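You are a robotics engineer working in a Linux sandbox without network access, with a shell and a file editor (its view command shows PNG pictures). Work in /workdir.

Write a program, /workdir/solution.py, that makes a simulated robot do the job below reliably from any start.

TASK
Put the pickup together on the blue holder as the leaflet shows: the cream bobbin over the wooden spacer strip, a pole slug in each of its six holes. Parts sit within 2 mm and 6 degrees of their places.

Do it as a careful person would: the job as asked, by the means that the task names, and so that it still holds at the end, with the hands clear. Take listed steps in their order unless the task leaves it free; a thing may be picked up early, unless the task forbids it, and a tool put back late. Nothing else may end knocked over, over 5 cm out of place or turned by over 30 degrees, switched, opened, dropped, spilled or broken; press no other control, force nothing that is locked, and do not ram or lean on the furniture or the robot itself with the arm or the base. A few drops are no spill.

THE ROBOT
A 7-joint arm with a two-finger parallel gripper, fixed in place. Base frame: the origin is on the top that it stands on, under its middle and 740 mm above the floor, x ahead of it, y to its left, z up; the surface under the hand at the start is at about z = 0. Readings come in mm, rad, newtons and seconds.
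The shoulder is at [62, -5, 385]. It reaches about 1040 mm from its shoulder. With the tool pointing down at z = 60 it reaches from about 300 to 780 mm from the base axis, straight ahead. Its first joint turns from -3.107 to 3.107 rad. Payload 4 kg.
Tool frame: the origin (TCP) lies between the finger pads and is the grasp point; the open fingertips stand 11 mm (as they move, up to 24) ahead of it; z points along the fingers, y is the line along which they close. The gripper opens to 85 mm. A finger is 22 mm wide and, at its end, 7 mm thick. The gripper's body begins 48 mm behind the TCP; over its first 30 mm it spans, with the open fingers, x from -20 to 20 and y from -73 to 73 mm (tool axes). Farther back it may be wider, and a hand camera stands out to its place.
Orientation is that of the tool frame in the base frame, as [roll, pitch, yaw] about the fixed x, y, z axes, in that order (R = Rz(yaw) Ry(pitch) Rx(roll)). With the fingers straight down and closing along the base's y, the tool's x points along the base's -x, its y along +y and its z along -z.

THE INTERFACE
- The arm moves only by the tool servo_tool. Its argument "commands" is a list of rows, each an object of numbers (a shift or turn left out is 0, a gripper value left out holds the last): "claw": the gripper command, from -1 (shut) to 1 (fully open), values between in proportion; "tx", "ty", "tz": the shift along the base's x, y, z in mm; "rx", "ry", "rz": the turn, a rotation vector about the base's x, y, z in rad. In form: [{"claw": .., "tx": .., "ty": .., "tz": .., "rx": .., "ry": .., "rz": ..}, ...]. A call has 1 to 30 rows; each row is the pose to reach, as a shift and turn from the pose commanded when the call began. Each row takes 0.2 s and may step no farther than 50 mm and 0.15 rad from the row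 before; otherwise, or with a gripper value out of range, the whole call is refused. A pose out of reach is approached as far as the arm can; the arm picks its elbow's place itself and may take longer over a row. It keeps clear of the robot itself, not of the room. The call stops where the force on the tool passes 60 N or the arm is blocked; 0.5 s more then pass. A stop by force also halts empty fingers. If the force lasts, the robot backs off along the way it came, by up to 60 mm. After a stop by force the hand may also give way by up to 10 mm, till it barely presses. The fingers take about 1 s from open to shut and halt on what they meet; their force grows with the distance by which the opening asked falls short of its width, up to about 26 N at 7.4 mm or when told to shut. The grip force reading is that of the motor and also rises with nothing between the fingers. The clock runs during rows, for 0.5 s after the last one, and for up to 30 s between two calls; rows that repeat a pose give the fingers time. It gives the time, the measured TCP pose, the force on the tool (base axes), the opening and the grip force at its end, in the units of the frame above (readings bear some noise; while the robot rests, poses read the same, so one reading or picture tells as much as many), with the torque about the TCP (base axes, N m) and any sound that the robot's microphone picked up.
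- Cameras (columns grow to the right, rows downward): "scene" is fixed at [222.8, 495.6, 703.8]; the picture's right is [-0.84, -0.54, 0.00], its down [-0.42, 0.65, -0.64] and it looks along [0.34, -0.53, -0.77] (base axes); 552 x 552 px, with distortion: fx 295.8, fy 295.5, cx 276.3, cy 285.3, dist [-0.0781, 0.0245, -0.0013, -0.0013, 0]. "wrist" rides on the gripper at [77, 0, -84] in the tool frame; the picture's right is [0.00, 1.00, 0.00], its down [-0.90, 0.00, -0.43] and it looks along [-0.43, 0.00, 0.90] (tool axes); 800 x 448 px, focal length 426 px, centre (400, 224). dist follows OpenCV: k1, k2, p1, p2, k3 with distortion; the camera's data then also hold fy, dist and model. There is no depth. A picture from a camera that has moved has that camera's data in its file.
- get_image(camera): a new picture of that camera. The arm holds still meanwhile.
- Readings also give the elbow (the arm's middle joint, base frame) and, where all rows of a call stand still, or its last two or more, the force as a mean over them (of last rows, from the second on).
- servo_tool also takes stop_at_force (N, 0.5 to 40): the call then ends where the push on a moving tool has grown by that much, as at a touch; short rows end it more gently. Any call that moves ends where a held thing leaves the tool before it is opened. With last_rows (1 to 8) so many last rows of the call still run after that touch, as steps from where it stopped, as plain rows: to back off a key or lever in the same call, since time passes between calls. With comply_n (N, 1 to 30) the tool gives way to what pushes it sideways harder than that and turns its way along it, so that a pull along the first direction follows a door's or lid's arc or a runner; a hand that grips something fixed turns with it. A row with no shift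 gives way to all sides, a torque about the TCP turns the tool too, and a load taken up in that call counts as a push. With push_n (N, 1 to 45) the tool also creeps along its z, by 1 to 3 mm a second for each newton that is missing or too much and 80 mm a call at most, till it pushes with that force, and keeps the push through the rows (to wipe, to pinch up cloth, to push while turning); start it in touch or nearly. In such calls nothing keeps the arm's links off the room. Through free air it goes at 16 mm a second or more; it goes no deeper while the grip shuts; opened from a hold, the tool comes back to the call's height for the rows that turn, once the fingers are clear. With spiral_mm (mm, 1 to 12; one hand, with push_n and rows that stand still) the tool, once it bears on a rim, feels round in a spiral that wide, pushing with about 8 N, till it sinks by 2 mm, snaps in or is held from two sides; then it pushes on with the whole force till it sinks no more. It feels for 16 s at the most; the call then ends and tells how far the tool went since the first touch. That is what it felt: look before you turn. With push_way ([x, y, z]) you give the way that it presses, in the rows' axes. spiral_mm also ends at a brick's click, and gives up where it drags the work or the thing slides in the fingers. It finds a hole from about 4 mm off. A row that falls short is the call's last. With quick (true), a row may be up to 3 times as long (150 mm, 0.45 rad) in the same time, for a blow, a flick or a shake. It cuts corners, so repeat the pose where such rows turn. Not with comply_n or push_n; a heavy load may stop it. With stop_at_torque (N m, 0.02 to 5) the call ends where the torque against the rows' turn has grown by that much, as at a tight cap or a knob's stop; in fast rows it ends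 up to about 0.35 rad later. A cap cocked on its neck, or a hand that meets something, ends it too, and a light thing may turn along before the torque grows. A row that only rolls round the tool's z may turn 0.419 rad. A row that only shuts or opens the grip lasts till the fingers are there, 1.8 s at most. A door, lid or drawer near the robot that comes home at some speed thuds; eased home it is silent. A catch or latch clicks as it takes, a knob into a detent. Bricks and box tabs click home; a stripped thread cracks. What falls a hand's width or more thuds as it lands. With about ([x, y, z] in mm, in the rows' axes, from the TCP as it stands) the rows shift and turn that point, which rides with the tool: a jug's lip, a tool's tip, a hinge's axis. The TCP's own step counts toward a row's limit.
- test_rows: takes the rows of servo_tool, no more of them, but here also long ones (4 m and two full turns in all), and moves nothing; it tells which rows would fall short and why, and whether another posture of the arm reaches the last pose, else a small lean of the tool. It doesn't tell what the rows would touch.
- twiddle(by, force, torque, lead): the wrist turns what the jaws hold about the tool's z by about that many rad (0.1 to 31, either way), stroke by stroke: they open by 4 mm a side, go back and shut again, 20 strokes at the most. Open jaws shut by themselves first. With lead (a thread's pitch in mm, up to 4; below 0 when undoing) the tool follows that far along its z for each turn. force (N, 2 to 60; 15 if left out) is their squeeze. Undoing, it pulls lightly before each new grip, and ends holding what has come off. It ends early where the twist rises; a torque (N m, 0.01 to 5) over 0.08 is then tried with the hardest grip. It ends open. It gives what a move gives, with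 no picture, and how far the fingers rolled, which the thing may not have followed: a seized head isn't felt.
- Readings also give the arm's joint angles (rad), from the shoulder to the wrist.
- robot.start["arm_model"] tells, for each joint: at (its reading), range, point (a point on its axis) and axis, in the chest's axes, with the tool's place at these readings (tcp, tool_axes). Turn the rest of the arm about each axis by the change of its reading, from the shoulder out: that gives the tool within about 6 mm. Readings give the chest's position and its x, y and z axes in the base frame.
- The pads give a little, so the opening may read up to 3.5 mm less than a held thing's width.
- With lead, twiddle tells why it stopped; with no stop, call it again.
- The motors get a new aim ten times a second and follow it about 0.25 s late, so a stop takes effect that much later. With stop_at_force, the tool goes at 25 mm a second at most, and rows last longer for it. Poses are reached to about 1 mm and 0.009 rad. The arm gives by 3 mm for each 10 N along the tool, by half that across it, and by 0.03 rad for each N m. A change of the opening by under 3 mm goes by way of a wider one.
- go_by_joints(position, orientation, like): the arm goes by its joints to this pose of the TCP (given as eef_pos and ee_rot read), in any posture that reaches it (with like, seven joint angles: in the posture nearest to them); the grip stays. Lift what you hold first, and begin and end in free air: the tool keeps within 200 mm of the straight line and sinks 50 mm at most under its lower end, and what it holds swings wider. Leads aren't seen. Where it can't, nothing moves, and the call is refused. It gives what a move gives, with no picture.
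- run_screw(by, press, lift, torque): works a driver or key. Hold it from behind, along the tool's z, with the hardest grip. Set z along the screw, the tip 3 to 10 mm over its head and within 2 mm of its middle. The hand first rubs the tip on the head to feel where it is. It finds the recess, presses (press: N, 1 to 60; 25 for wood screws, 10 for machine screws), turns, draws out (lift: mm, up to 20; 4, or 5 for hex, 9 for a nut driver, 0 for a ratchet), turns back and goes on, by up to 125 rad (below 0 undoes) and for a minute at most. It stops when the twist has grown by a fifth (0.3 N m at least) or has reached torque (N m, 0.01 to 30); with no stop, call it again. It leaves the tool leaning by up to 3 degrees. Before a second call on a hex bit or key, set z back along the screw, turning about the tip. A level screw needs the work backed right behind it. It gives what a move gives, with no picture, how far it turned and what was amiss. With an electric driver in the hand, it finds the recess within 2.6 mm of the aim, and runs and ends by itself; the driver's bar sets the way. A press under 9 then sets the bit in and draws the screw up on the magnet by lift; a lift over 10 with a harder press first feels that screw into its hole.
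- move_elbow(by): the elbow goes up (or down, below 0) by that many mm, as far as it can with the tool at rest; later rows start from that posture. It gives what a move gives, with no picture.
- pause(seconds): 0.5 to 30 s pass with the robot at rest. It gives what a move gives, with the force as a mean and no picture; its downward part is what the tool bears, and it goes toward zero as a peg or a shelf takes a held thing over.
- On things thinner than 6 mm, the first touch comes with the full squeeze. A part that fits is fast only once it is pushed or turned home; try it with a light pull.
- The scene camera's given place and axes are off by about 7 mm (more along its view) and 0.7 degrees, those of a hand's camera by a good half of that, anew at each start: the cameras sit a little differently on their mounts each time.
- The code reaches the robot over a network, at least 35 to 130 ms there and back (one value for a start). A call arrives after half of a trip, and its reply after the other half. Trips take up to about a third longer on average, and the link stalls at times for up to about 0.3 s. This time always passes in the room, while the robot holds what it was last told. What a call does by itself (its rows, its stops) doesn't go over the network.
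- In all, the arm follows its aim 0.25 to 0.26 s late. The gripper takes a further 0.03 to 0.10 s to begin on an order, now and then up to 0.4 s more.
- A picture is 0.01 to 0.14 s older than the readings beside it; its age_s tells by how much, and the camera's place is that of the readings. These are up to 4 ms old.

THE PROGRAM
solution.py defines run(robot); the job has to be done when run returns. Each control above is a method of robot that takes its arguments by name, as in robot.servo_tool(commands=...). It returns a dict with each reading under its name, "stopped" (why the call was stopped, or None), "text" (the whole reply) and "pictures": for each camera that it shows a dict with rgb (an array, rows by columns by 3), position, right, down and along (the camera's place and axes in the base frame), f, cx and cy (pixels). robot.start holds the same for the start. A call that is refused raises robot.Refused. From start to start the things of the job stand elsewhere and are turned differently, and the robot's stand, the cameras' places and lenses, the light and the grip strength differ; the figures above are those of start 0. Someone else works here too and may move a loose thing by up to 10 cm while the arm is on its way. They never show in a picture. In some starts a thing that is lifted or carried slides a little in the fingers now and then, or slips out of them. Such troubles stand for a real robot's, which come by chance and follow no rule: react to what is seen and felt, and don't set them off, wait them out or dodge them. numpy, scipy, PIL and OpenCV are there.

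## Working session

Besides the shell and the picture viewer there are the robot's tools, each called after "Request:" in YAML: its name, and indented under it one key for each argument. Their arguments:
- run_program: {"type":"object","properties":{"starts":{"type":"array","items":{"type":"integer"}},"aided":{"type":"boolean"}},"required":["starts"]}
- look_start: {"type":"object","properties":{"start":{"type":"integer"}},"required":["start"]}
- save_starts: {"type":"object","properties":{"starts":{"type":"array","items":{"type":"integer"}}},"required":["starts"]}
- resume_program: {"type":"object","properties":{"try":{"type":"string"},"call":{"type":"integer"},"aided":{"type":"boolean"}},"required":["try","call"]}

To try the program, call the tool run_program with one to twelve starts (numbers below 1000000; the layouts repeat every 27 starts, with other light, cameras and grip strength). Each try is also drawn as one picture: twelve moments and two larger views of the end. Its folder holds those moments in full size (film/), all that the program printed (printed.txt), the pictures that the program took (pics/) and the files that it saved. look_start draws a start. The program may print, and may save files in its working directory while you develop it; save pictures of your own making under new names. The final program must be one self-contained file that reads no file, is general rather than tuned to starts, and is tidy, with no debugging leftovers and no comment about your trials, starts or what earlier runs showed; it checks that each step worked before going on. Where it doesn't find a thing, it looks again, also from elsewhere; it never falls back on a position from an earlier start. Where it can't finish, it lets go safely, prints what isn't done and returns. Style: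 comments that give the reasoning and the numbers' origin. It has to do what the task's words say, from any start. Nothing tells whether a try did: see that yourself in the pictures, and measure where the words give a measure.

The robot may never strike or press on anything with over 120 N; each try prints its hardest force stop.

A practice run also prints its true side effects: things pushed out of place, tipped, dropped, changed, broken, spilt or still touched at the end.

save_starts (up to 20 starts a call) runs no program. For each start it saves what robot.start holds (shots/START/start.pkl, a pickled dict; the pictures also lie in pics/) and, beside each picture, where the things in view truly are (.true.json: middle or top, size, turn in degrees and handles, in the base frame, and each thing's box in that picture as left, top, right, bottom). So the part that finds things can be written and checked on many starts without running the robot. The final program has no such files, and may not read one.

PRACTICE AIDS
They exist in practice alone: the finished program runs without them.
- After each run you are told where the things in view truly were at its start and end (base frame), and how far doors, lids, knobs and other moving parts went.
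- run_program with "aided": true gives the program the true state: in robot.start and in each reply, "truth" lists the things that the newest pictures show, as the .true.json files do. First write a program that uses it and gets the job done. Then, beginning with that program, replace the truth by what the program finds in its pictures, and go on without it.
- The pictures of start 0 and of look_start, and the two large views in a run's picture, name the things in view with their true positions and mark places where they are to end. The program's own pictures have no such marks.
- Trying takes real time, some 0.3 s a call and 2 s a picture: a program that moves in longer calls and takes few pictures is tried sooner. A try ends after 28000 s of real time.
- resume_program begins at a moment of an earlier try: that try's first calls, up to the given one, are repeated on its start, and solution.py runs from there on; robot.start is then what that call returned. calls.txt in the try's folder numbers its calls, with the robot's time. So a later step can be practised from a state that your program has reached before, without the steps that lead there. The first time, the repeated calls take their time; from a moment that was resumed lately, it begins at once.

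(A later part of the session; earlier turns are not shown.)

Request:
run_program:
  starts: [242,237,262,288,289,127,296,233,131]
  aided: true

```text
start 242: the program ran to its end; ended at 465 s after 351 calls; force stops 0; side effects: none; picture: runs/043_start242/film.png
truly, at the start (base frame, mm): pickup baseplate middle [743.0, -120.0, 20.0], turned 135.0 degrees; bar magnet middle [589.0, 94.0, 11.0], turned -62.0 degrees; spacer strip middle [665.0, -197.0, 19.0], turned 135.0 degrees; black bobbin middle [576.0, -224.0, 6.0], turned -151.0 degrees; cream bobbin middle [465.0, 153.0, 6.0], turned 65.0 degrees; pole slug middle [552.0, 169.0, 7.0], turned -49.0 degrees; pole slug middle [603.0, -162.0, 16.0], turned -30.0 degrees; pole slug middle [813.0, -89.0, 7.0], turned 136.0 degrees; pole slug middle [445.0, -30.0, 2.0], turned 148.0 degrees; pole slug middle [770.0, -73.0, 2.0], turned -45.0 degrees; knob box middle [463.0, -109.0, 11.0], turned 131.0 degrees; tailpiece middle [502.0, -233.0, 7.0], turned 132.0 degrees; string box middle [408.0, -165.0, 9.0], turned 138.0 degrees; saddle bridge middle [547.0, -278.0, 7.0], turned 138.0 degrees; pickup holder middle [612.0, -53.0, 20.0], turned 135.0 degrees; pickup parts board middle [612.0, -53.0, 9.0], turned 135.0 degrees
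truly, at the end (base frame, mm): pickup baseplate middle [743.0, -120.0, 20.0], turned 135.0 degrees; bar magnet middle [589.0, 94.0, 11.0], turned -62.0 degrees; spacer strip middle [665.0, -197.0, 19.0], turned 135.0 degrees; black bobbin middle [576.0, -224.0, 6.0], turned -151.0 degrees; cream bobbin middle [465.0, 153.0, 6.0], turned 65.0 degrees; pole slug middle [813.0, -89.0, 7.0], turned 136.0 degrees; pole slug middle [770.0, -73.0, 2.0], turned -45.0 degrees; pickup holder middle [612.0, -53.0, 20.0], turned 135.0 degrees; pickup parts board middle [612.0, -53.0, 9.0], turned 135.0 degrees; leaflet middle [929.0, -379.0, 133.0], turned 141.0 degrees; saddle bridge middle [547.0, -278.0, 7.0], turned 138.0 degrees; tailpiece middle [502.0, -233.0, 7.0], turned 132.0 degrees; knob box middle [463.0, -109.0, 11.0], turned 131.0 degrees; dome knob middle [476.0, -348.0, 9.0], turned 135.0 degrees; string box middle [408.0, -165.0, 9.0], turned 138.0 degrees; guitar body middle [665.0, -527.0, 32.0], turned 135.0 degrees
truly, parts that move: green mailer left front ear turns from 90 (shut) to 0 (open) degrees: -0 at the start, -0 to -0 on the way, -0 at the end; green mailer left inner wall turns from 90 (shut) to 0 (open) degrees: -0 at the start, -0 to -0 on the way, -0 at the end; green mailer left wall top turns from 90 (shut) to 0 (open) degrees: -0 at the start, -0 to -0 on the way, -0 at the end; green mailer left outer wall turns from 90 (shut) to 0 (open) degrees: -0 at the start, -0 to -0 on the way, -0 at the end; green mailer left back ear turns from 90 (shut) to 0 (open) degrees: 0 at the start, 0 to 0 on the way, 0 at the end; green mailer front wall turns from 90 (shut) to 0 (open) degrees: 0 at the start, 0 to 0 on the way, 0 at the end; green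 mailer back wall turns from 90 (shut) to 0 (open) degrees: -0 at the start, -0 to -0 on the way, -0 at the end; green mailer right front ear turns from 90 (shut) to 0 (open) degrees: -0 at the start, -0 to -0 on the way, -0 at the end
baseplate: it wasn't found
baseplate: it wasn't found
baseplate: it wasn't found
Stopped: the baseplate couldn't be put in.
Not in place: baseplate, spacer strip, magnet, black bobbin, cream bobbin, pole slug, pole slug, pole slug, pole slug, pole slug, pole slug.
t 871 cpu 163 calls 351

start 237: the program ran to its end; ended at 894 s after 747 calls; force stops 0; side effects: none; picture: runs/043_start237/film.png
truly, at the start (base frame, mm): pickup baseplate middle [748.0, -137.0, 20.0], turned 50.0 degrees; bar magnet middle [535.0, -153.0, 2.0], turned -104.0 degrees; black bobbin middle [495.0, -33.0, 15.0], turned -66.0 degrees; cream bobbin middle [646.0, 8.0, 15.0], turned -37.0 degrees; pole slug middle [684.0, -29.0, 16.0], turned -81.0 degrees; pole slug middle [483.0, 125.0, 2.0], turned -144.0 degrees; pole slug middle [497.0, 196.0, 7.0], turned -144.0 degrees; green mailer front wall middle [252.0, 111.0, 2.0], turned to 0.0 degrees (shut 90.0, open 0.0); green mailer left front ear middle [334.0, 27.0, 2.0], turned to -0.0 degrees (shut 90.0, open 0.0)
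truly, at the end (base frame, mm): pickup baseplate middle [612.0, -52.0, 36.0], turned 135.0 degrees; black bobbin middle [619.0, -46.0, 45.0], turned -45.0 degrees; cream bobbin middle [606.0, -60.0, 44.0], turned -45.0 degrees; pole slug middle [616.0, -71.0, 45.0], turned -120.0 degrees; pole slug middle [588.0, -42.0, 45.0], turned 85.0 degrees; pole slug middle [602.0, -56.0, 45.0], turned 121.0 degrees; pole slug middle [623.0, -78.0, 45.0], turned 25.0 degrees; pole slug middle [609.0, -63.0, 45.0], turned 148.0 degrees; pole slug middle [595.0, -49.0, 45.0], turned -91.0 degrees; pickup holder middle [612.0, -53.0, 20.0], turned 135.0 degrees; pickup parts board middle [612.0, -53.0, 9.0], turned 135.0 degrees; knob box middle [463.0, -110.0, 11.0], turned 131.0 degrees; string box middle [408.0, -165.0, 9.0], turned 138.0 degrees; tailpiece middle [502.0, -233.0, 7.0], turned 132.0 degrees; saddle bridge middle [547.0, -278.0, 7.0], turned 138.0 degrees; green mailer left inner wall middle [333.0, -85.0, 2.0], turned to -0.0 degrees (shut 90.0, open 0.0)
truly, parts that move: green mailer front wall turns from 90 (shut) to 0 (open) degrees: 0 at the start, 0 to 0 on the way, 0 at the end; green mailer left front ear turns from 90 (shut) to 0 (open) degrees: -0 at the start, -0 to -0 on the way, -0 at the end; green mailer left inner wall turns from 90 (shut) to 0 (open) degrees: -0 at the start, -0 to -0 on the way, -0 at the end; green mailer left wall top turns from 90 (shut) to 0 (open) degrees: -0 at the start, -0 to -0 on the way, -0 at the end; green mailer left outer wall turns from 90 (shut) to 0 (open) degrees: -0 at the start, -0 to -0 on the way, -0 at the end; green mailer left back ear turns from 90 (shut) to 0 (open) degrees: 0 at the start, 0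 to 0 on the way, 0 at the end; green mailer back wall turns from 90 (shut) to 0 (open) degrees: -0 at the start, -0 to -0 on the way, -0 at the end; green mailer right front ear turns from 90 (shut) to 0 (open) degrees: -0 at the start, -0 to -0 on the way, -0 at the end
magnet: stopped in row 13: the held thing left the tool; the commanded pose is now the measured one
magnet: the fingers met something beside it
magnet: the fingers met something beside it
magnet: the fingers met something beside it
The pickup is put together.
t 1437 cpu 162 calls 747

start 262: the program ran to its end; ended at 720 s after 561 calls; force stops 0; side effects: none; picture: runs/043_start262/film.png
truly, at the start (base frame, mm): pickup baseplate middle [625.0, 413.0, 20.0], turned -35.0 degrees; bar magnet middle [671.0, 302.0, 10.0], turned 109.0 degrees; spacer strip middle [610.0, 331.0, 19.0], turned -180.0 degrees; black bobbin middle [290.0, 268.0, 6.0], turned 166.0 degrees; cream bobbin middle [493.0, 211.0, 9.0], turned 77.0 degrees; pole slug middle [240.0, 492.0, 7.0], turned -114.0 degrees; pole slug middle [230.0, 466.0, 7.0], turned 85.0 degrees; pole slug middle [189.0, 417.0, 7.0], turned 54.0 degrees; pole slug middle [662.0, 475.0, 16.0], turned -82.0 degrees; pole slug middle [534.0, 521.0, 7.0], turned -21.0 degrees; green mailer left front ear middle [217.0, 256.0, 2.0], turned to -0.0 degrees (shut 90.0, open 0.0); green mailer front wall middle [100.0, 257.0, 2.0], turned to 0.0 degrees (shut 90.0, open 0.0); pickup holder middle [470.0, 395.0, 20.0], turned -180.0 degrees; knob box middle [405.0, 250.0, 11.0], turned 176.0 degrees; green mailer left outer wall middle [229.0, 175.0, 2.0], turned to -0.0 degrees (shut 90.0, open 0.0); pickup parts board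 middle [470.0, 395.0, 9.0], turned -180.0 degrees
truly, at the end (base frame, mm): pickup baseplate middle [471.0, 396.0, 36.0], turned -180.0 degrees; black bobbin middle [470.0, 405.0, 45.0], turned -180.0 degrees; cream bobbin middle [471.0, 386.0, 45.0], turned 0.0 degrees; pole slug middle [496.0, 386.0, 45.0], turned 165.0 degrees; pole slug middle [476.0, 386.0, 45.0], turned 15.0 degrees; pole slug middle [466.0, 386.0, 45.0], turned -3.0 degrees; pole slug middle [486.0, 386.0, 45.0], turned -11.0 degrees; pole slug middle [446.0, 386.0, 45.0], turned -79.0 degrees; pole slug middle [456.0, 387.0, 45.0], turned 176.0 degrees; pickup holder middle [470.0, 395.0, 20.0], turned -180.0 degrees; pickup parts board middle [470.0, 395.0, 9.0], turned -180.0 degrees; knob box middle [405.0, 250.0, 11.0], turned 176.0 degrees; string box middle [405.0, 172.0, 9.0], turned -177.0 degrees; green mailer left inner wall middle [296.0, 175.0, 2.0], turned to -0.0 degrees (shut 90.0, open 0.0); green mailer left front ear middle [217.0, 256.0, 2.0], turned to -0.0 degrees (shut 90.0, open 0.0); green mailer left wall top middle [263.0, 175.0, 2.0], turned to -0.0 degrees (shut 90.0, open 0.0)
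truly, parts that move: green mailer left front ear turns from 90 (shut) to 0 (open) degrees: -0 at the start, -0 to -0 on the way, -0 at the end; green mailer front wall turns from 90 (shut) to 0 (open) degrees: 0 at the start, 0 to 0 on the way, 0 at the end; green mailer left outer wall turns from 90 (shut) to 0 (open) degrees: -0 at the start, -0 to -0 on the way, -0 at the end; green mailer left inner wall turns from 90 (shut) to 0 (open) degrees: -0 at the start, -0 to -0 on the way, -0 at the end; green mailer left wall top turns from 90 (shut) to 0 (open) degrees: -0 at the start, -0 to -0 on the way, -0 at the end; green mailer left back ear turns from 90 (shut) to 0 (open) degrees: 0 at the start, 0 to 0 on the way, 0 at the end; green mailer back wall turns from 90 (shut) to 0 (open) degrees: -0 at the start, -0 to -0 on the way, -0 at the end; green mailer right front ear turns from 90 (shut) to 0 (open) degrees: -0 at the start, -0 to -0 on the way, -0 at the end
The pickup is put together.
t 1108 cpu 75 calls 561

start 288: the program ran to its end; ended at 609 s after 526 calls; force stops 0; side effects: none; picture: runs/043_start288/film.png
truly, at the start (base frame, mm): pickup baseplate middle [706.0, -32.0, 20.0], turned -32.0 degrees; bar magnet middle [627.0, 53.0, 11.0], turned 49.0 degrees; spacer strip middle [665.0, -197.0, 19.0], turned 135.0 degrees; black bobbin middle [407.0, 158.0, 6.0], turned 175.0 degrees; cream bobbin middle [581.0, -162.0, 13.0], turned -98.0 degrees; pole slug middle [515.0, -18.0, 16.0], turned 104.0 degrees; pole slug middle [423.0, -55.0, 7.0], turned 49.0 degrees; pole slug middle [564.0, 112.0, 16.0], turned -46.0 degrees; pole slug middle [431.0, 75.0, 2.0], turned 43.0 degrees; pole slug middle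 [573.0, 149.0, 7.0], turned 86.0 degrees; pole slug middle [521.0, 6.0, 16.0], turned -73.0 degrees; knob box middle [463.0, -110.0, 11.0], turned 131.0 degrees; string box middle [408.0, -165.0, 9.0], turned 138.0 degrees; tailpiece middle [502.0, -233.0, 7.0], turned 132.0 degrees; pick tin middle [354.0, -218.0, 9.0], turned 133.0 degrees; thumbwheel middle [403.0, -318.0, 25.0], turned 135.0 degrees
truly, at the end (base frame, mm): pickup baseplate middle [612.0, -53.0, 36.0], turned 135.0 degrees; black bobbin middle [619.0, -46.0, 45.0], turned 135.0 degrees; cream bobbin middle [606.0, -60.0, 45.0], turned -45.0 degrees; pole slug middle [616.0, -71.0, 45.0], turned 60.0 degrees; pole slug middle [602.0, -56.0, 45.0], turned 35.0 degrees; pole slug middle [609.0, -64.0, 45.0], turned -110.0 degrees; pole slug middle [588.0, -43.0, 45.0], turned -89.0 degrees; pole slug middle [595.0, -49.0, 45.0], turned -2.0 degrees; pole slug middle [623.0, -78.0, 45.0], turned -97.0 degrees; knob box middle [463.0, -110.0, 11.0], turned 131.0 degrees; pickup holder middle [612.0, -53.0, 20.0], turned 135.0 degrees; pickup parts board middle [612.0, -53.0, 9.0], turned 135.0 degrees; string box middle [408.0, -165.0, 9.0], turned 138.0 degrees; tailpiece middle [502.0, -233.0, 7.0], turned 132.0 degrees; green mailer left inner wall middle [333.0, -85.0, 2.0], turned to -0.0 degrees (shut 90.0, open 0.0); saddle bridge middle [547.0, -278.0, 7.0], turned 138.0 degrees
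truly, parts that move: green mailer left front ear turns from 90 (shut) to 0 (open) degrees: -0 at the start, -0 to -0 on the way, -0 at the end; green mailer left inner wall turns from 90 (shut) to 0 (open) degrees: -0 at the start, -0 to -0 on the way, -0 at the end; green mailer left wall top turns from 90 (shut) to 0 (open) degrees: -0 at the start, -0 to -0 on the way, -0 at the end; green mailer left outer wall turns from 90 (shut) to 0 (open) degrees: -0 at the start, -0 to -0 on the way, -0 at the end; green mailer left back ear turns from 90 (shut) to 0 (open) degrees: 0 at the start, 0 to 0 on the way, 0 at the end; green mailer front wall turns from 90 (shut) to 0 (open) degrees: 0 at the start, 0 to 0 on the way, 0 at the end; green mailer back wall turns from 90 (shut) to 0 (open) degrees: -0 at the start, -0 to -0 on the way, -0 at the end; green mailer right front ear turns from 90 (shut) to 0 (open) degrees: -0 at the start, -0 to -0 on the way, -0 at the end
The pickup is put together.
t 999 cpu 62 calls 526

start 289: the program ran to its end; ended at 676 s after 579 calls; force stops 0; side effects: none; picture: runs/043_start289/film.png
truly, at the start (base frame, mm): pickup baseplate middle [625.0, 413.0, 20.0], turned -35.0 degrees; bar magnet middle [671.0, 302.0, 10.0], turned 109.0 degrees; spacer strip middle [610.0, 331.0, 19.0], turned -180.0 degrees; black bobbin middle [290.0, 268.0, 6.0], turned 166.0 degrees; cream bobbin middle [493.0, 211.0, 9.0], turned 77.0 degrees; switch tip middle [510.0, -20.0, 23.0], turned -180.0 degrees; dome knob middle [583.0, -26.0, 9.0], turned -180.0 degrees; thumbwheel middle [510.0, 20.0, 25.0], turned 180.0 degrees; dome knob middle [583.0, 32.0, 9.0], turned -180.0 degrees; thumbwheel block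 middle [510.0, 20.0, 15.0], turned -180.0 degrees; thumbwheel middle [510.0, 60.0, 25.0], turned 180.0 degrees; dome knob middle [583.0, 90.0, 9.0], turned -180.0 degrees; pick tin middle [405.0, 96.0, 9.0], turned 178.0 degrees; leaflet middle [845.0, -214.0, 143.0], turned 180.0 degrees; tailpiece middle [509.0, 156.0, 7.0], turned 161.0 degrees; saddle bridge middle [583.0, 190.0, 7.0], turned -177.0 degrees
truly, at the end (base frame, mm): pickup baseplate middle [470.0, 396.0, 36.0], turned 180.0 degrees; black bobbin middle [471.0, 406.0, 45.0], turned 180.0 degrees; cream bobbin middle [471.0, 385.0, 44.0], turned 0.0 degrees; pole slug middle [465.0, 385.0, 45.0], turned 165.0 degrees; pole slug middle [485.0, 386.0, 45.0], turned 15.0 degrees; pole slug middle [475.0, 385.0, 45.0], turned -24.0 degrees; pole slug middle [495.0, 386.0, 45.0], turned -15.0 degrees; pole slug middle [446.0, 385.0, 45.0], turned -71.0 degrees; pole slug middle [456.0, 386.0, 45.0], turned 180.0 degrees; knob box middle [405.0, 250.0, 11.0], turned 176.0 degrees; pickup holder middle [470.0, 395.0, 20.0], turned 180.0 degrees; pickup parts board middle [470.0, 395.0, 9.0], turned 180.0 degrees; string box middle [405.0, 172.0, 9.0], turned -177.0 degrees; tailpiece middle [509.0, 156.0, 7.0], turned 161.0 degrees; green mailer left inner wall middle [296.0, 175.0, 2.0], turned to -0.0 degrees (shut 90.0, open 0.0); saddle bridge middle [583.0, 190.0, 7.0], turned -177.0 degrees
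truly, parts that move: green mailer left front ear turns from 90 (shut) to 0 (open) degrees: -0 at the start, -0 to -0 on the way, -0 at the end; green mailer left inner wall turns from 90 (shut) to 0 (open) degrees: -0 at the start, -0 to -0 on the way, -0 at the end; green mailer left wall top turns from 90 (shut) to 0 (open) degrees: -0 at the start, -0 to -0 on the way, -0 at the end; green mailer left outer wall turns from 90 (shut) to 0 (open) degrees: -0 at the start, -0 to -0 on the way, -0 at the end; green mailer left back ear turns from 90 (shut) to 0 (open) degrees: 0 at the start, 0 to 0 on the way, 0 at the end; green mailer front wall turns from 90 (shut) to 0 (open) degrees: 0 at the start, 0 to 0 on the way, 0 at the end; green mailer back wall turns from 90 (shut) to 0 (open) degrees: -0 at the start, -0 to -0 on the way, -0 at the end; green mailer right front ear turns from 90 (shut) to 0 (open) degrees: -0 at the start, -0 to -0 on the way, -0 at the end
pole slug: stopped in row 13: the held thing left the tool; the commanded pose is now the measured one
The pickup is put together.
t 1132 cpu 100 calls 579

start 127: the program ran to its end; ended at 578 s after 521 calls; force stops 0; side effects: none; picture: runs/043_start127/film.png
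truly, at the start (base frame, mm): pickup baseplate middle [625.0, 413.0, 20.0], turned -35.0 degrees; bar magnet middle [671.0, 302.0, 10.0], turned 109.0 degrees; spacer strip middle [610.0, 331.0, 19.0], turned -180.0 degrees; black bobbin middle [290.0, 268.0, 6.0], turned 166.0 degrees; cream bobbin middle [493.0, 211.0, 9.0], turned 77.0 degrees; pole slug middle [662.0, 475.0, 16.0], turned -82.0 degrees; pole slug middle [462.0, 220.0, 7.0], turned 125.0 degrees; thumbwheel middle [510.0, 60.0, 25.0], turned 180.0 degrees; thumbwheel middle [510.0, 20.0, 25.0], turned 180.0 degrees; switch tip middle [510.0, -20.0, 23.0], turned -180.0 degrees; pick tin middle [405.0, 96.0, 9.0], turned 178.0 degrees; thumbwheel block middle [510.0, 20.0, 15.0], turned -180.0 degrees; tailpiece middle [509.0, 156.0, 7.0], turned 161.0 degrees; string box middle [405.0, 172.0, 9.0], turned -177.0 degrees; dome knob middle [583.0, 90.0, 9.0], turned -180.0 degrees; dome knob middle [583.0, 32.0, 9.0], turned -180.0 degrees
truly, at the end (base frame, mm): pickup baseplate middle [470.0, 396.0, 36.0], turned -180.0 degrees; black bobbin middle [469.0, 405.0, 45.0], turned -180.0 degrees; cream bobbin middle [470.0, 385.0, 45.0], turned -180.0 degrees; pole slug middle [475.0, 386.0, 45.0], turned 163.0 degrees; pole slug middle [465.0, 386.0, 45.0], turned 20.0 degrees; pole slug middle [486.0, 386.0, 45.0], turned -15.0 degrees; pole slug middle [495.0, 386.0, 45.0], turned -15.0 degrees; pole slug middle [445.0, 385.0, 45.0], turned -86.0 degrees; pole slug middle [455.0, 385.0, 45.0], turned 20.0 degrees; pickup holder middle [470.0, 395.0, 20.0], turned 180.0 degrees; pickup parts board middle [470.0, 395.0, 9.0], turned 180.0 degrees; knob box middle [405.0, 250.0, 11.0],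 turned 176.0 degrees; string box middle [405.0, 172.0, 9.0], turned -177.0 degrees; tailpiece middle [509.0, 156.0, 7.0], turned 161.0 degrees; green mailer left inner wall middle [296.0, 175.0, 2.0], turned to -0.0 degrees (shut 90.0, open 0.0); green mailer left front ear middle [217.0, 256.0, 2.0], turned to -0.0 degrees (shut 90.0, open 0.0)
truly, parts that move: green mailer left front ear turns from 90 (shut) to 0 (open) degrees: -0 at the start, -0 to -0 on the way, -0 at the end; green mailer left inner wall turns from 90 (shut) to 0 (open) degrees: -0 at the start, -0 to -0 on the way, -0 at the end; green mailer left wall top turns from 90 (shut) to 0 (open) degrees: -0 at the start, -0 to -0 on the way, -0 at the end; green mailer left outer wall turns from 90 (shut) to 0 (open) degrees: -0 at the start, -0 to -0 on the way, -0 at the end; green mailer left back ear turns from 90 (shut) to 0 (open) degrees: 0 at the start, 0 to 0 on the way, 0 at the end; green mailer front wall turns from 90 (shut) to 0 (open) degrees: 0 at the start, 0 to 0 on the way, 0 at the end; green mailer back wall turns from 90 (shut) to 0 (open) degrees: -0 at the start, -0 to -0 on the way, -0 at the end; green mailer right front ear turns from 90 (shut) to 0 (open) degrees: -0 at the start, -0 to -0 on the way, -0 at the end
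The pickup is put together.
t 1022 cpu 73 calls 521

start 296: the program ran to its end; ended at 747 s after 626 calls; force stops 0; side effects: none; picture: runs/043_start296/film.png
truly, at the start (base frame, mm): pickup baseplate middle [743.0, -120.0, 20.0], turned 135.0 degrees; bar magnet middle [589.0, 94.0, 11.0], turned -62.0 degrees; black bobbin middle [576.0, -224.0, 6.0], turned -151.0 degrees; cream bobbin middle [465.0, 153.0, 6.0], turned 65.0 degrees; pole slug middle [552.0, 169.0, 7.0], turned -49.0 degrees; pole slug middle [813.0, -89.0, 7.0], turned 136.0 degrees; pole slug middle [770.0, -73.0, 2.0], turned -45.0 degrees; pickup holder middle [612.0, -53.0, 20.0], turned 135.0 degrees; pickup parts board middle [612.0, -53.0, 9.0], turned 135.0 degrees; green mailer left front ear middle [334.0, 27.0, 2.0], turned to -0.0 degrees (shut 90.0, open 0.0); green mailer front wall middle [252.0, 111.0, 2.0], turned to 0.0 degrees (shut 90.0, open 0.0)
truly, at the end (base frame, mm): pickup baseplate middle [612.0, -53.0, 36.0], turned 135.0 degrees; black bobbin middle [619.0, -45.0, 45.0], turned 135.0 degrees; cream bobbin middle [606.0, -60.0, 45.0], turned 135.0 degrees; pole slug middle [616.0, -70.0, 45.0], turned 106.0 degrees; pole slug middle [623.0, -77.0, 45.0], turned -115.0 degrees; pole slug middle [609.0, -63.0, 45.0], turned -59.0 degrees; pole slug middle [602.0, -56.0, 45.0], turned -179.0 degrees; pole slug middle [588.0, -42.0, 45.0], turned -119.0 degrees; pole slug middle [595.0, -49.0, 45.0], turned 179.0 degrees; knob box middle [463.0, -109.0, 11.0], turned 131.0 degrees; pickup holder middle [612.0, -53.0, 20.0], turned 135.0 degrees; pickup parts board middle [612.0, -53.0, 9.0], turned 135.0 degrees; string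 box middle [408.0, -165.0, 9.0], turned 138.0 degrees; tailpiece middle [502.0, -233.0, 7.0], turned 132.0 degrees; green mailer left inner wall middle [333.0, -85.0, 2.0], turned to -0.0 degrees (shut 90.0, open 0.0); saddle bridge middle [547.0, -278.0, 7.0], turned 138.0 degrees
truly, parts that move: green mailer left front ear turns from 90 (shut) to 0 (open) degrees: -0 at the start, -0 to -0 on the way, -0 at the end; green mailer front wall turns from 90 (shut) to 0 (open) degrees: 0 at the start, 0 to 0 on the way, 0 at the end; green mailer left inner wall turns from 90 (shut) to 0 (open) degrees: -0 at the start, -0 to -0 on the way, -0 at the end; green mailer left wall top turns from 90 (shut) to 0 (open) degrees: -0 at the start, -0 to -0 on the way, -0 at the end; green mailer left outer wall turns from 90 (shut) to 0 (open) degrees: -0 at the start, -0 to -0 on the way, -0 at the end; green mailer left back ear turns from 90 (shut) to 0 (open) degrees: 0 at the start, 0 to 0 on the way, 0 at the end; green mailer back wall turns from 90 (shut) to 0 (open) degrees: -0 at the start, -0 to -0 on the way, -0 at the end; green mailer right front ear turns from 90 (shut) to 0 (open) degrees: -0 at the start, -0 to -0 on the way, -0 at the end
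The pickup is put together.
t 1220 cpu 126 calls 626

start 233: the program ran to its end; ended at 551 s after 497 calls; force stops 0; side effects: none; picture: runs/043_start233/film.png
truly, at the start (base frame, mm): pickup baseplate middle [618.0, -202.0, 11.0], turned 132.0 degrees; bar magnet middle [745.0, -52.0, 10.0], turned -171.0 degrees; spacer strip middle [665.0, -197.0, 19.0], turned 135.0 degrees; black bobbin middle [530.0, -85.0, 15.0], turned 142.0 degrees; cream bobbin middle [395.0, 38.0, 11.0], turned 48.0 degrees; pole slug middle [672.0, 34.0, 7.0], turned 33.0 degrees; pole slug middle [774.0, -92.0, 16.0], turned 20.0 degrees; pole slug middle [480.0, -181.0, 7.0], turned -112.0 degrees; pole slug middle [543.0, -161.0, 7.0], turned 104.0 degrees; pole slug middle [590.0, 115.0, 7.0], turned -72.0 degrees; pole slug middle [560.0, 143.0, 7.0], turned 102.0 degrees; tailpiece middle [502.0, -233.0, 7.0], turned 132.0 degrees; thumbwheel middle [403.0, -318.0, 25.0], turned 135.0 degrees; saddle bridge middle [547.0, -278.0, 7.0], turned 138.0 degrees; string box middle [408.0, -165.0, 9.0], turned 138.0 degrees; dome knob middle [476.0, -348.0, 9.0], turned 135.0 degrees
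truly, at the end (base frame, mm): pickup baseplate middle [612.0, -53.0, 36.0], turned 135.0 degrees; black bobbin middle [619.0, -46.0, 45.0], turned 135.0 degrees; cream bobbin middle [605.0, -60.0, 44.0], turned -45.0 degrees; pole slug middle [595.0, -50.0, 45.0], turned 118.0 degrees; pole slug middle [623.0, -78.0, 45.0], turned 6.0 degrees; pole slug middle [608.0, -64.0, 45.0], turned -121.0 degrees; pole slug middle [616.0, -71.0, 45.0], turned 71.0 degrees; pole slug middle [588.0, -42.0, 45.0], turned -2.0 degrees; pole slug middle [602.0, -56.0, 45.0], turned 180.0 degrees; knob box middle [463.0, -109.0, 11.0], turned 131.0 degrees; pickup holder middle [612.0, -53.0, 20.0], turned 135.0 degrees; pickup parts board middle [612.0, -53.0, 9.0], turned 135.0 degrees; string box middle [408.0, -165.0, 9.0], turned 138.0 degrees; tailpiece middle [502.0, -233.0, 7.0], turned 132.0 degrees; green mailer left inner wall middle [333.0, -85.0, 2.0], turned to -0.0 degrees (shut 90.0, open 0.0); saddle bridge middle [547.0, -278.0, 7.0], turned 138.0 degrees
truly, parts that move: green mailer left front ear turns from 90 (shut) to 0 (open) degrees: -0 at the start, -0 to -0 on the way, -0 at the end; green mailer left inner wall turns from 90 (shut) to 0 (open) degrees: -0 at the start, -0 to -0 on the way, -0 at the end; green mailer left wall top turns from 90 (shut) to 0 (open) degrees: -0 at the start, -0 to -0 on the way, -0 at the end; green mailer left outer wall turns from 90 (shut) to 0 (open) degrees: -0 at the start, -0 to -0 on the way, -0 at the end; green mailer left back ear turns from 90 (shut) to 0 (open) degrees: 0 at the start, 0 to 0 on the way, 0 at the end; green mailer front wall turns from 90 (shut) to 0 (open) degrees: 0 at the start, 0 to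 0 on the way, 0 at the end; green mailer back wall turns from 90 (shut) to 0 (open) degrees: -0 at the start, -0 to -0 on the way, -0 at the end; green mailer right front ear turns from 90 (shut) to 0 (open) degrees: -0 at the start, -0 to -0 on the way, -0 at the end
The pickup is put together.
t 999 cpu 69 calls 497

start 131: the program ran to its end; ended at 872 s after 695 calls; force stops 0; side effects: none; picture: runs/043_start131/film.png
truly, at the start (base frame, mm): pickup baseplate middle [765.0, -87.0, 16.0], turned -175.0 degrees; bar magnet middle [590.0, -209.0, 2.0], turned -33.0 degrees; spacer strip middle [665.0, -197.0, 19.0], turned 135.0 degrees; black bobbin middle [446.0, 21.0, 15.0], turned 78.0 degrees; cream bobbin middle [382.0, 138.0, 6.0], turned -84.0 degrees; pole slug middle [702.0, 35.0, 7.0], turned -155.0 degrees; pole slug middle [681.0, 23.0, 7.0], turned -22.0 degrees; pole slug middle [632.0, 74.0, 2.0], turned -77.0 degrees; pole slug middle [702.0, -278.0, 7.0], turned 19.0 degrees; pole slug middle [654.0, 43.0, 7.0], turned -14.0 degrees; pole slug middle [704.0, -35.0, 16.0], turned 130.0 degrees; pickup holder middle [612.0, -53.0, 20.0], turned 135.0 degrees; knob box middle [463.0, -110.0, 11.0], turned 131.0 degrees; pickup parts board middle [612.0, -53.0, 9.0], turned 135.0 degrees; string box middle [408.0, -165.0, 9.0], turned 138.0 degrees; tailpiece middle [502.0, -233.0, 7.0], turned 132.0 degrees
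truly, at the end (base frame, mm): pickup baseplate middle [612.0, -53.0, 36.0], turned 135.0 degrees; black bobbin middle [619.0, -47.0, 45.0], turned -45.0 degrees; cream bobbin middle [605.0, -61.0, 44.0], turned -45.0 degrees; pole slug middle [594.0, -50.0, 45.0], turned 139.0 degrees; pole slug middle [623.0, -78.0, 45.0], turned 96.0 degrees; pole slug middle [588.0, -43.0, 45.0], turned 59.0 degrees; pole slug middle [609.0, -64.0, 45.0], turned -91.0 degrees; pole slug middle [602.0, -57.0, 45.0], turned -62.0 degrees; pole slug middle [616.0, -71.0, 45.0], turned 102.0 degrees; pickup holder middle [612.0, -53.0, 20.0], turned 135.0 degrees; pickup parts board middle [612.0, -53.0, 9.0], turned 135.0 degrees; knob box middle [463.0, -110.0, 11.0], turned 131.0 degrees; string box middle [408.0, -165.0, 9.0], turned 138.0 degrees; tailpiece middle [502.0, -233.0, 7.0], turned 132.0 degrees; saddle bridge middle [547.0, -278.0, 7.0], turned 138.0 degrees; green mailer left inner wall middle [333.0, -85.0, 2.0], turned to -0.0 degrees (shut 90.0, open 0.0)
truly, parts that move: green mailer left front ear turns from 90 (shut) to 0 (open) degrees: -0 at the start, -0 to -0 on the way, -0 at the end; green mailer left inner wall turns from 90 (shut) to 0 (open) degrees: -0 at the start, -0 to -0 on the way, -0 at the end; green mailer left wall top turns from 90 (shut) to 0 (open) degrees: -0 at the start, -0 to -0 on the way, -0 at the end; green mailer left outer wall turns from 90 (shut) to 0 (open) degrees: -0 at the start, -0 to -0 on the way, -0 at the end; green mailer left back ear turns from 90 (shut) to 0 (open) degrees: 0 at the start, 0 to 0 on the way, 0 at the end; green mailer front wall turns from 90 (shut) to 0 (open) degrees: 0 at the start, 0 to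 0 on the way, 0 at the end; green mailer back wall turns from 90 (shut) to 0 (open) degrees: -0 at the start, -0 to -0 on the way, -0 at the end; green mailer right front ear turns from 90 (shut) to 0 (open) degrees: -0 at the start, -0 to -0 on the way, -0 at the end
pole slug: stopped in row 15: the held thing left the tool; the commanded pose is now the measured one
pole slug: the fingers feel nothing there
The pickup is put together.
t 1437 cpu 198 calls 695
```

```bash
cd /workdir && ls && ls runs | tail -15 && cat tools/state.py && cat tools/evalp.py && wc -l src/*.py
```

```text
__pycache__
pics
runs
shots
solution.py
src
start0
tools
042_start233
042_start242
042_start255
042_start280
042_start289
042_start296
043_start127
043_start131
043_start233
043_start237
043_start242
043_start262
043_start288
043_start289
043_start296
# state.py: rebuild a Job-like state offline from a log
exec(open('/workdir/tools/ds.py').read())
import resource
def state(run,keep=lambda tag:True):
    d,h,V=load('runs/'+run,keep=lambda tag:tag<75 or keep(tag)); d['log']=None; H=d['holder']
    b=Bench.__new__(Bench); b.hand=h; b.holder=H; b.tall=[(STAND,np.eye(4)),(BACK,H),(ANY_EASEL,H)]
    first=int([l for l in open('runs/'+run+'/out.txt') if l.startswith('==')][0].split('call')[1].split()[0])
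    views=[v for v in V if v.tag<=first]
    t=Terrain(H,views); b.tall[-1]=t.easel() or b.tall[-1]
    return d,h,V,b,t,views
def built(H):
    P=H@pose([0,0,HOLDER_TOP]); parts=[Part(BASEPLATE,P,1),Part(SPACER,P@pose([0,PIN_Y,PLATE_TOP]),1),Part(BLACK,P@pose([0,-PIN_Y,PLATE_TOP+4]),1),Part(WHITE,P@pose([0,PIN_Y,PLATE_TOP+4]),1)]
    for p in parts: p.seated=True
    return parts
# evalp.py runs... : long parts on logged surveys; prints true score/error, best false score, close refit
exec(open('/workdir/tools/state.py').read())
import re
cv2.setNumThreads(1)
K=[('pickup baseplate',BASEPLATE,11),('black bobbin',BLACK,6.5),('cream bobbin',WHITE,6),('spacer strip',SPACER,2),('bar magnet',MAGNET,2)]
def err(p,tr,z):
    e=np.linalg.norm(apply(p.pose,[0,0,z])-tr['centre']); a=np.degrees(lean(p.pose))
    return e,min(abs(a-tr['tilt']),abs(180-a-tr['tilt']))
def truth(W,name,last=False):
    L=[x for v in W for x in v.truth if x['name']==name]
    return L[-1 if last else 0] if L else None
for run in sys.argv[1:]:
    txt=open(f'runs/{run}/out.txt').read()
    marks=[(m[0],int(m[1])) for m in re.findall(r'== (.*?) call (\d+)',txt)]
    d,h,V,b,t,views=state(run,lambda tag:any(n<tag<n+14 for k,n in marks if 'slug' not in k))
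    parts=[]; t0=time.time(); found={}
    for name,kind,z in K:
        p=find_part(t,kind,views,parts); found[name]=p
        if p: parts.append(p)
    for name,kind,z in K:
        p=found[name]; tr=truth(views,name); line=f'{run} {kind.name:13s} tilt {tr["tilt"] if tr else -1:3d} '
        if p is None or tr is None: print(line,'NONE' if p is None else 'notruth',flush=True); continue
        e,a=err(p,tr,z); line+=f'{"ok " if e<6 else "BAD"} {p.score:.2f} e {e:.1f} a {a:.0f}'
        if e<6:
            f=find_part(t,kind,views,parts); line+=f' | false {f.score if f else 0:.2f}'
            if f: line+=str(apply(inv(t.holder),f.middle).round().astype(int).tolist()).replace(' ','')
            c=[n for k,n in marks if k==kind.name][0]; W=[v for v in V if v.tag>c][:3]; tr2=truth(W,name)
            if tr2 and np.linalg.norm(np.subtract(tr2['centre'],tr['centre']))<2 and all(np.linalg.norm(v.eye-p.middle)<240 for v in W):
                q=refit_part(t,p,W,t.around(p.pose,[o for o in parts if o is not p and o.kind is BLACK and kind is MAGNET or o is not p and o.kind is WHITE]))
                e,a=err(q,tr2,z); line+=f' | close {q.score:.2f} e {e:.1f} a {a:.0f}'
        print(line,flush=True)
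    print(run,'time',round(time.time()-t0),flush=True)
    99 src/a_geom.py
   144 src/b_shape.py
   132 src/c_view.py
    57 src/d_fit.py
   210 src/e_hand.py
   126 src/f_parts.py
   142 src/g_bench.py
   150 src/h_holder.py
   166 src/i_terrain.py
   416 src/j_search.py
   329 src/k_plan.py
   522 src/l_job.py
  2493 total
```

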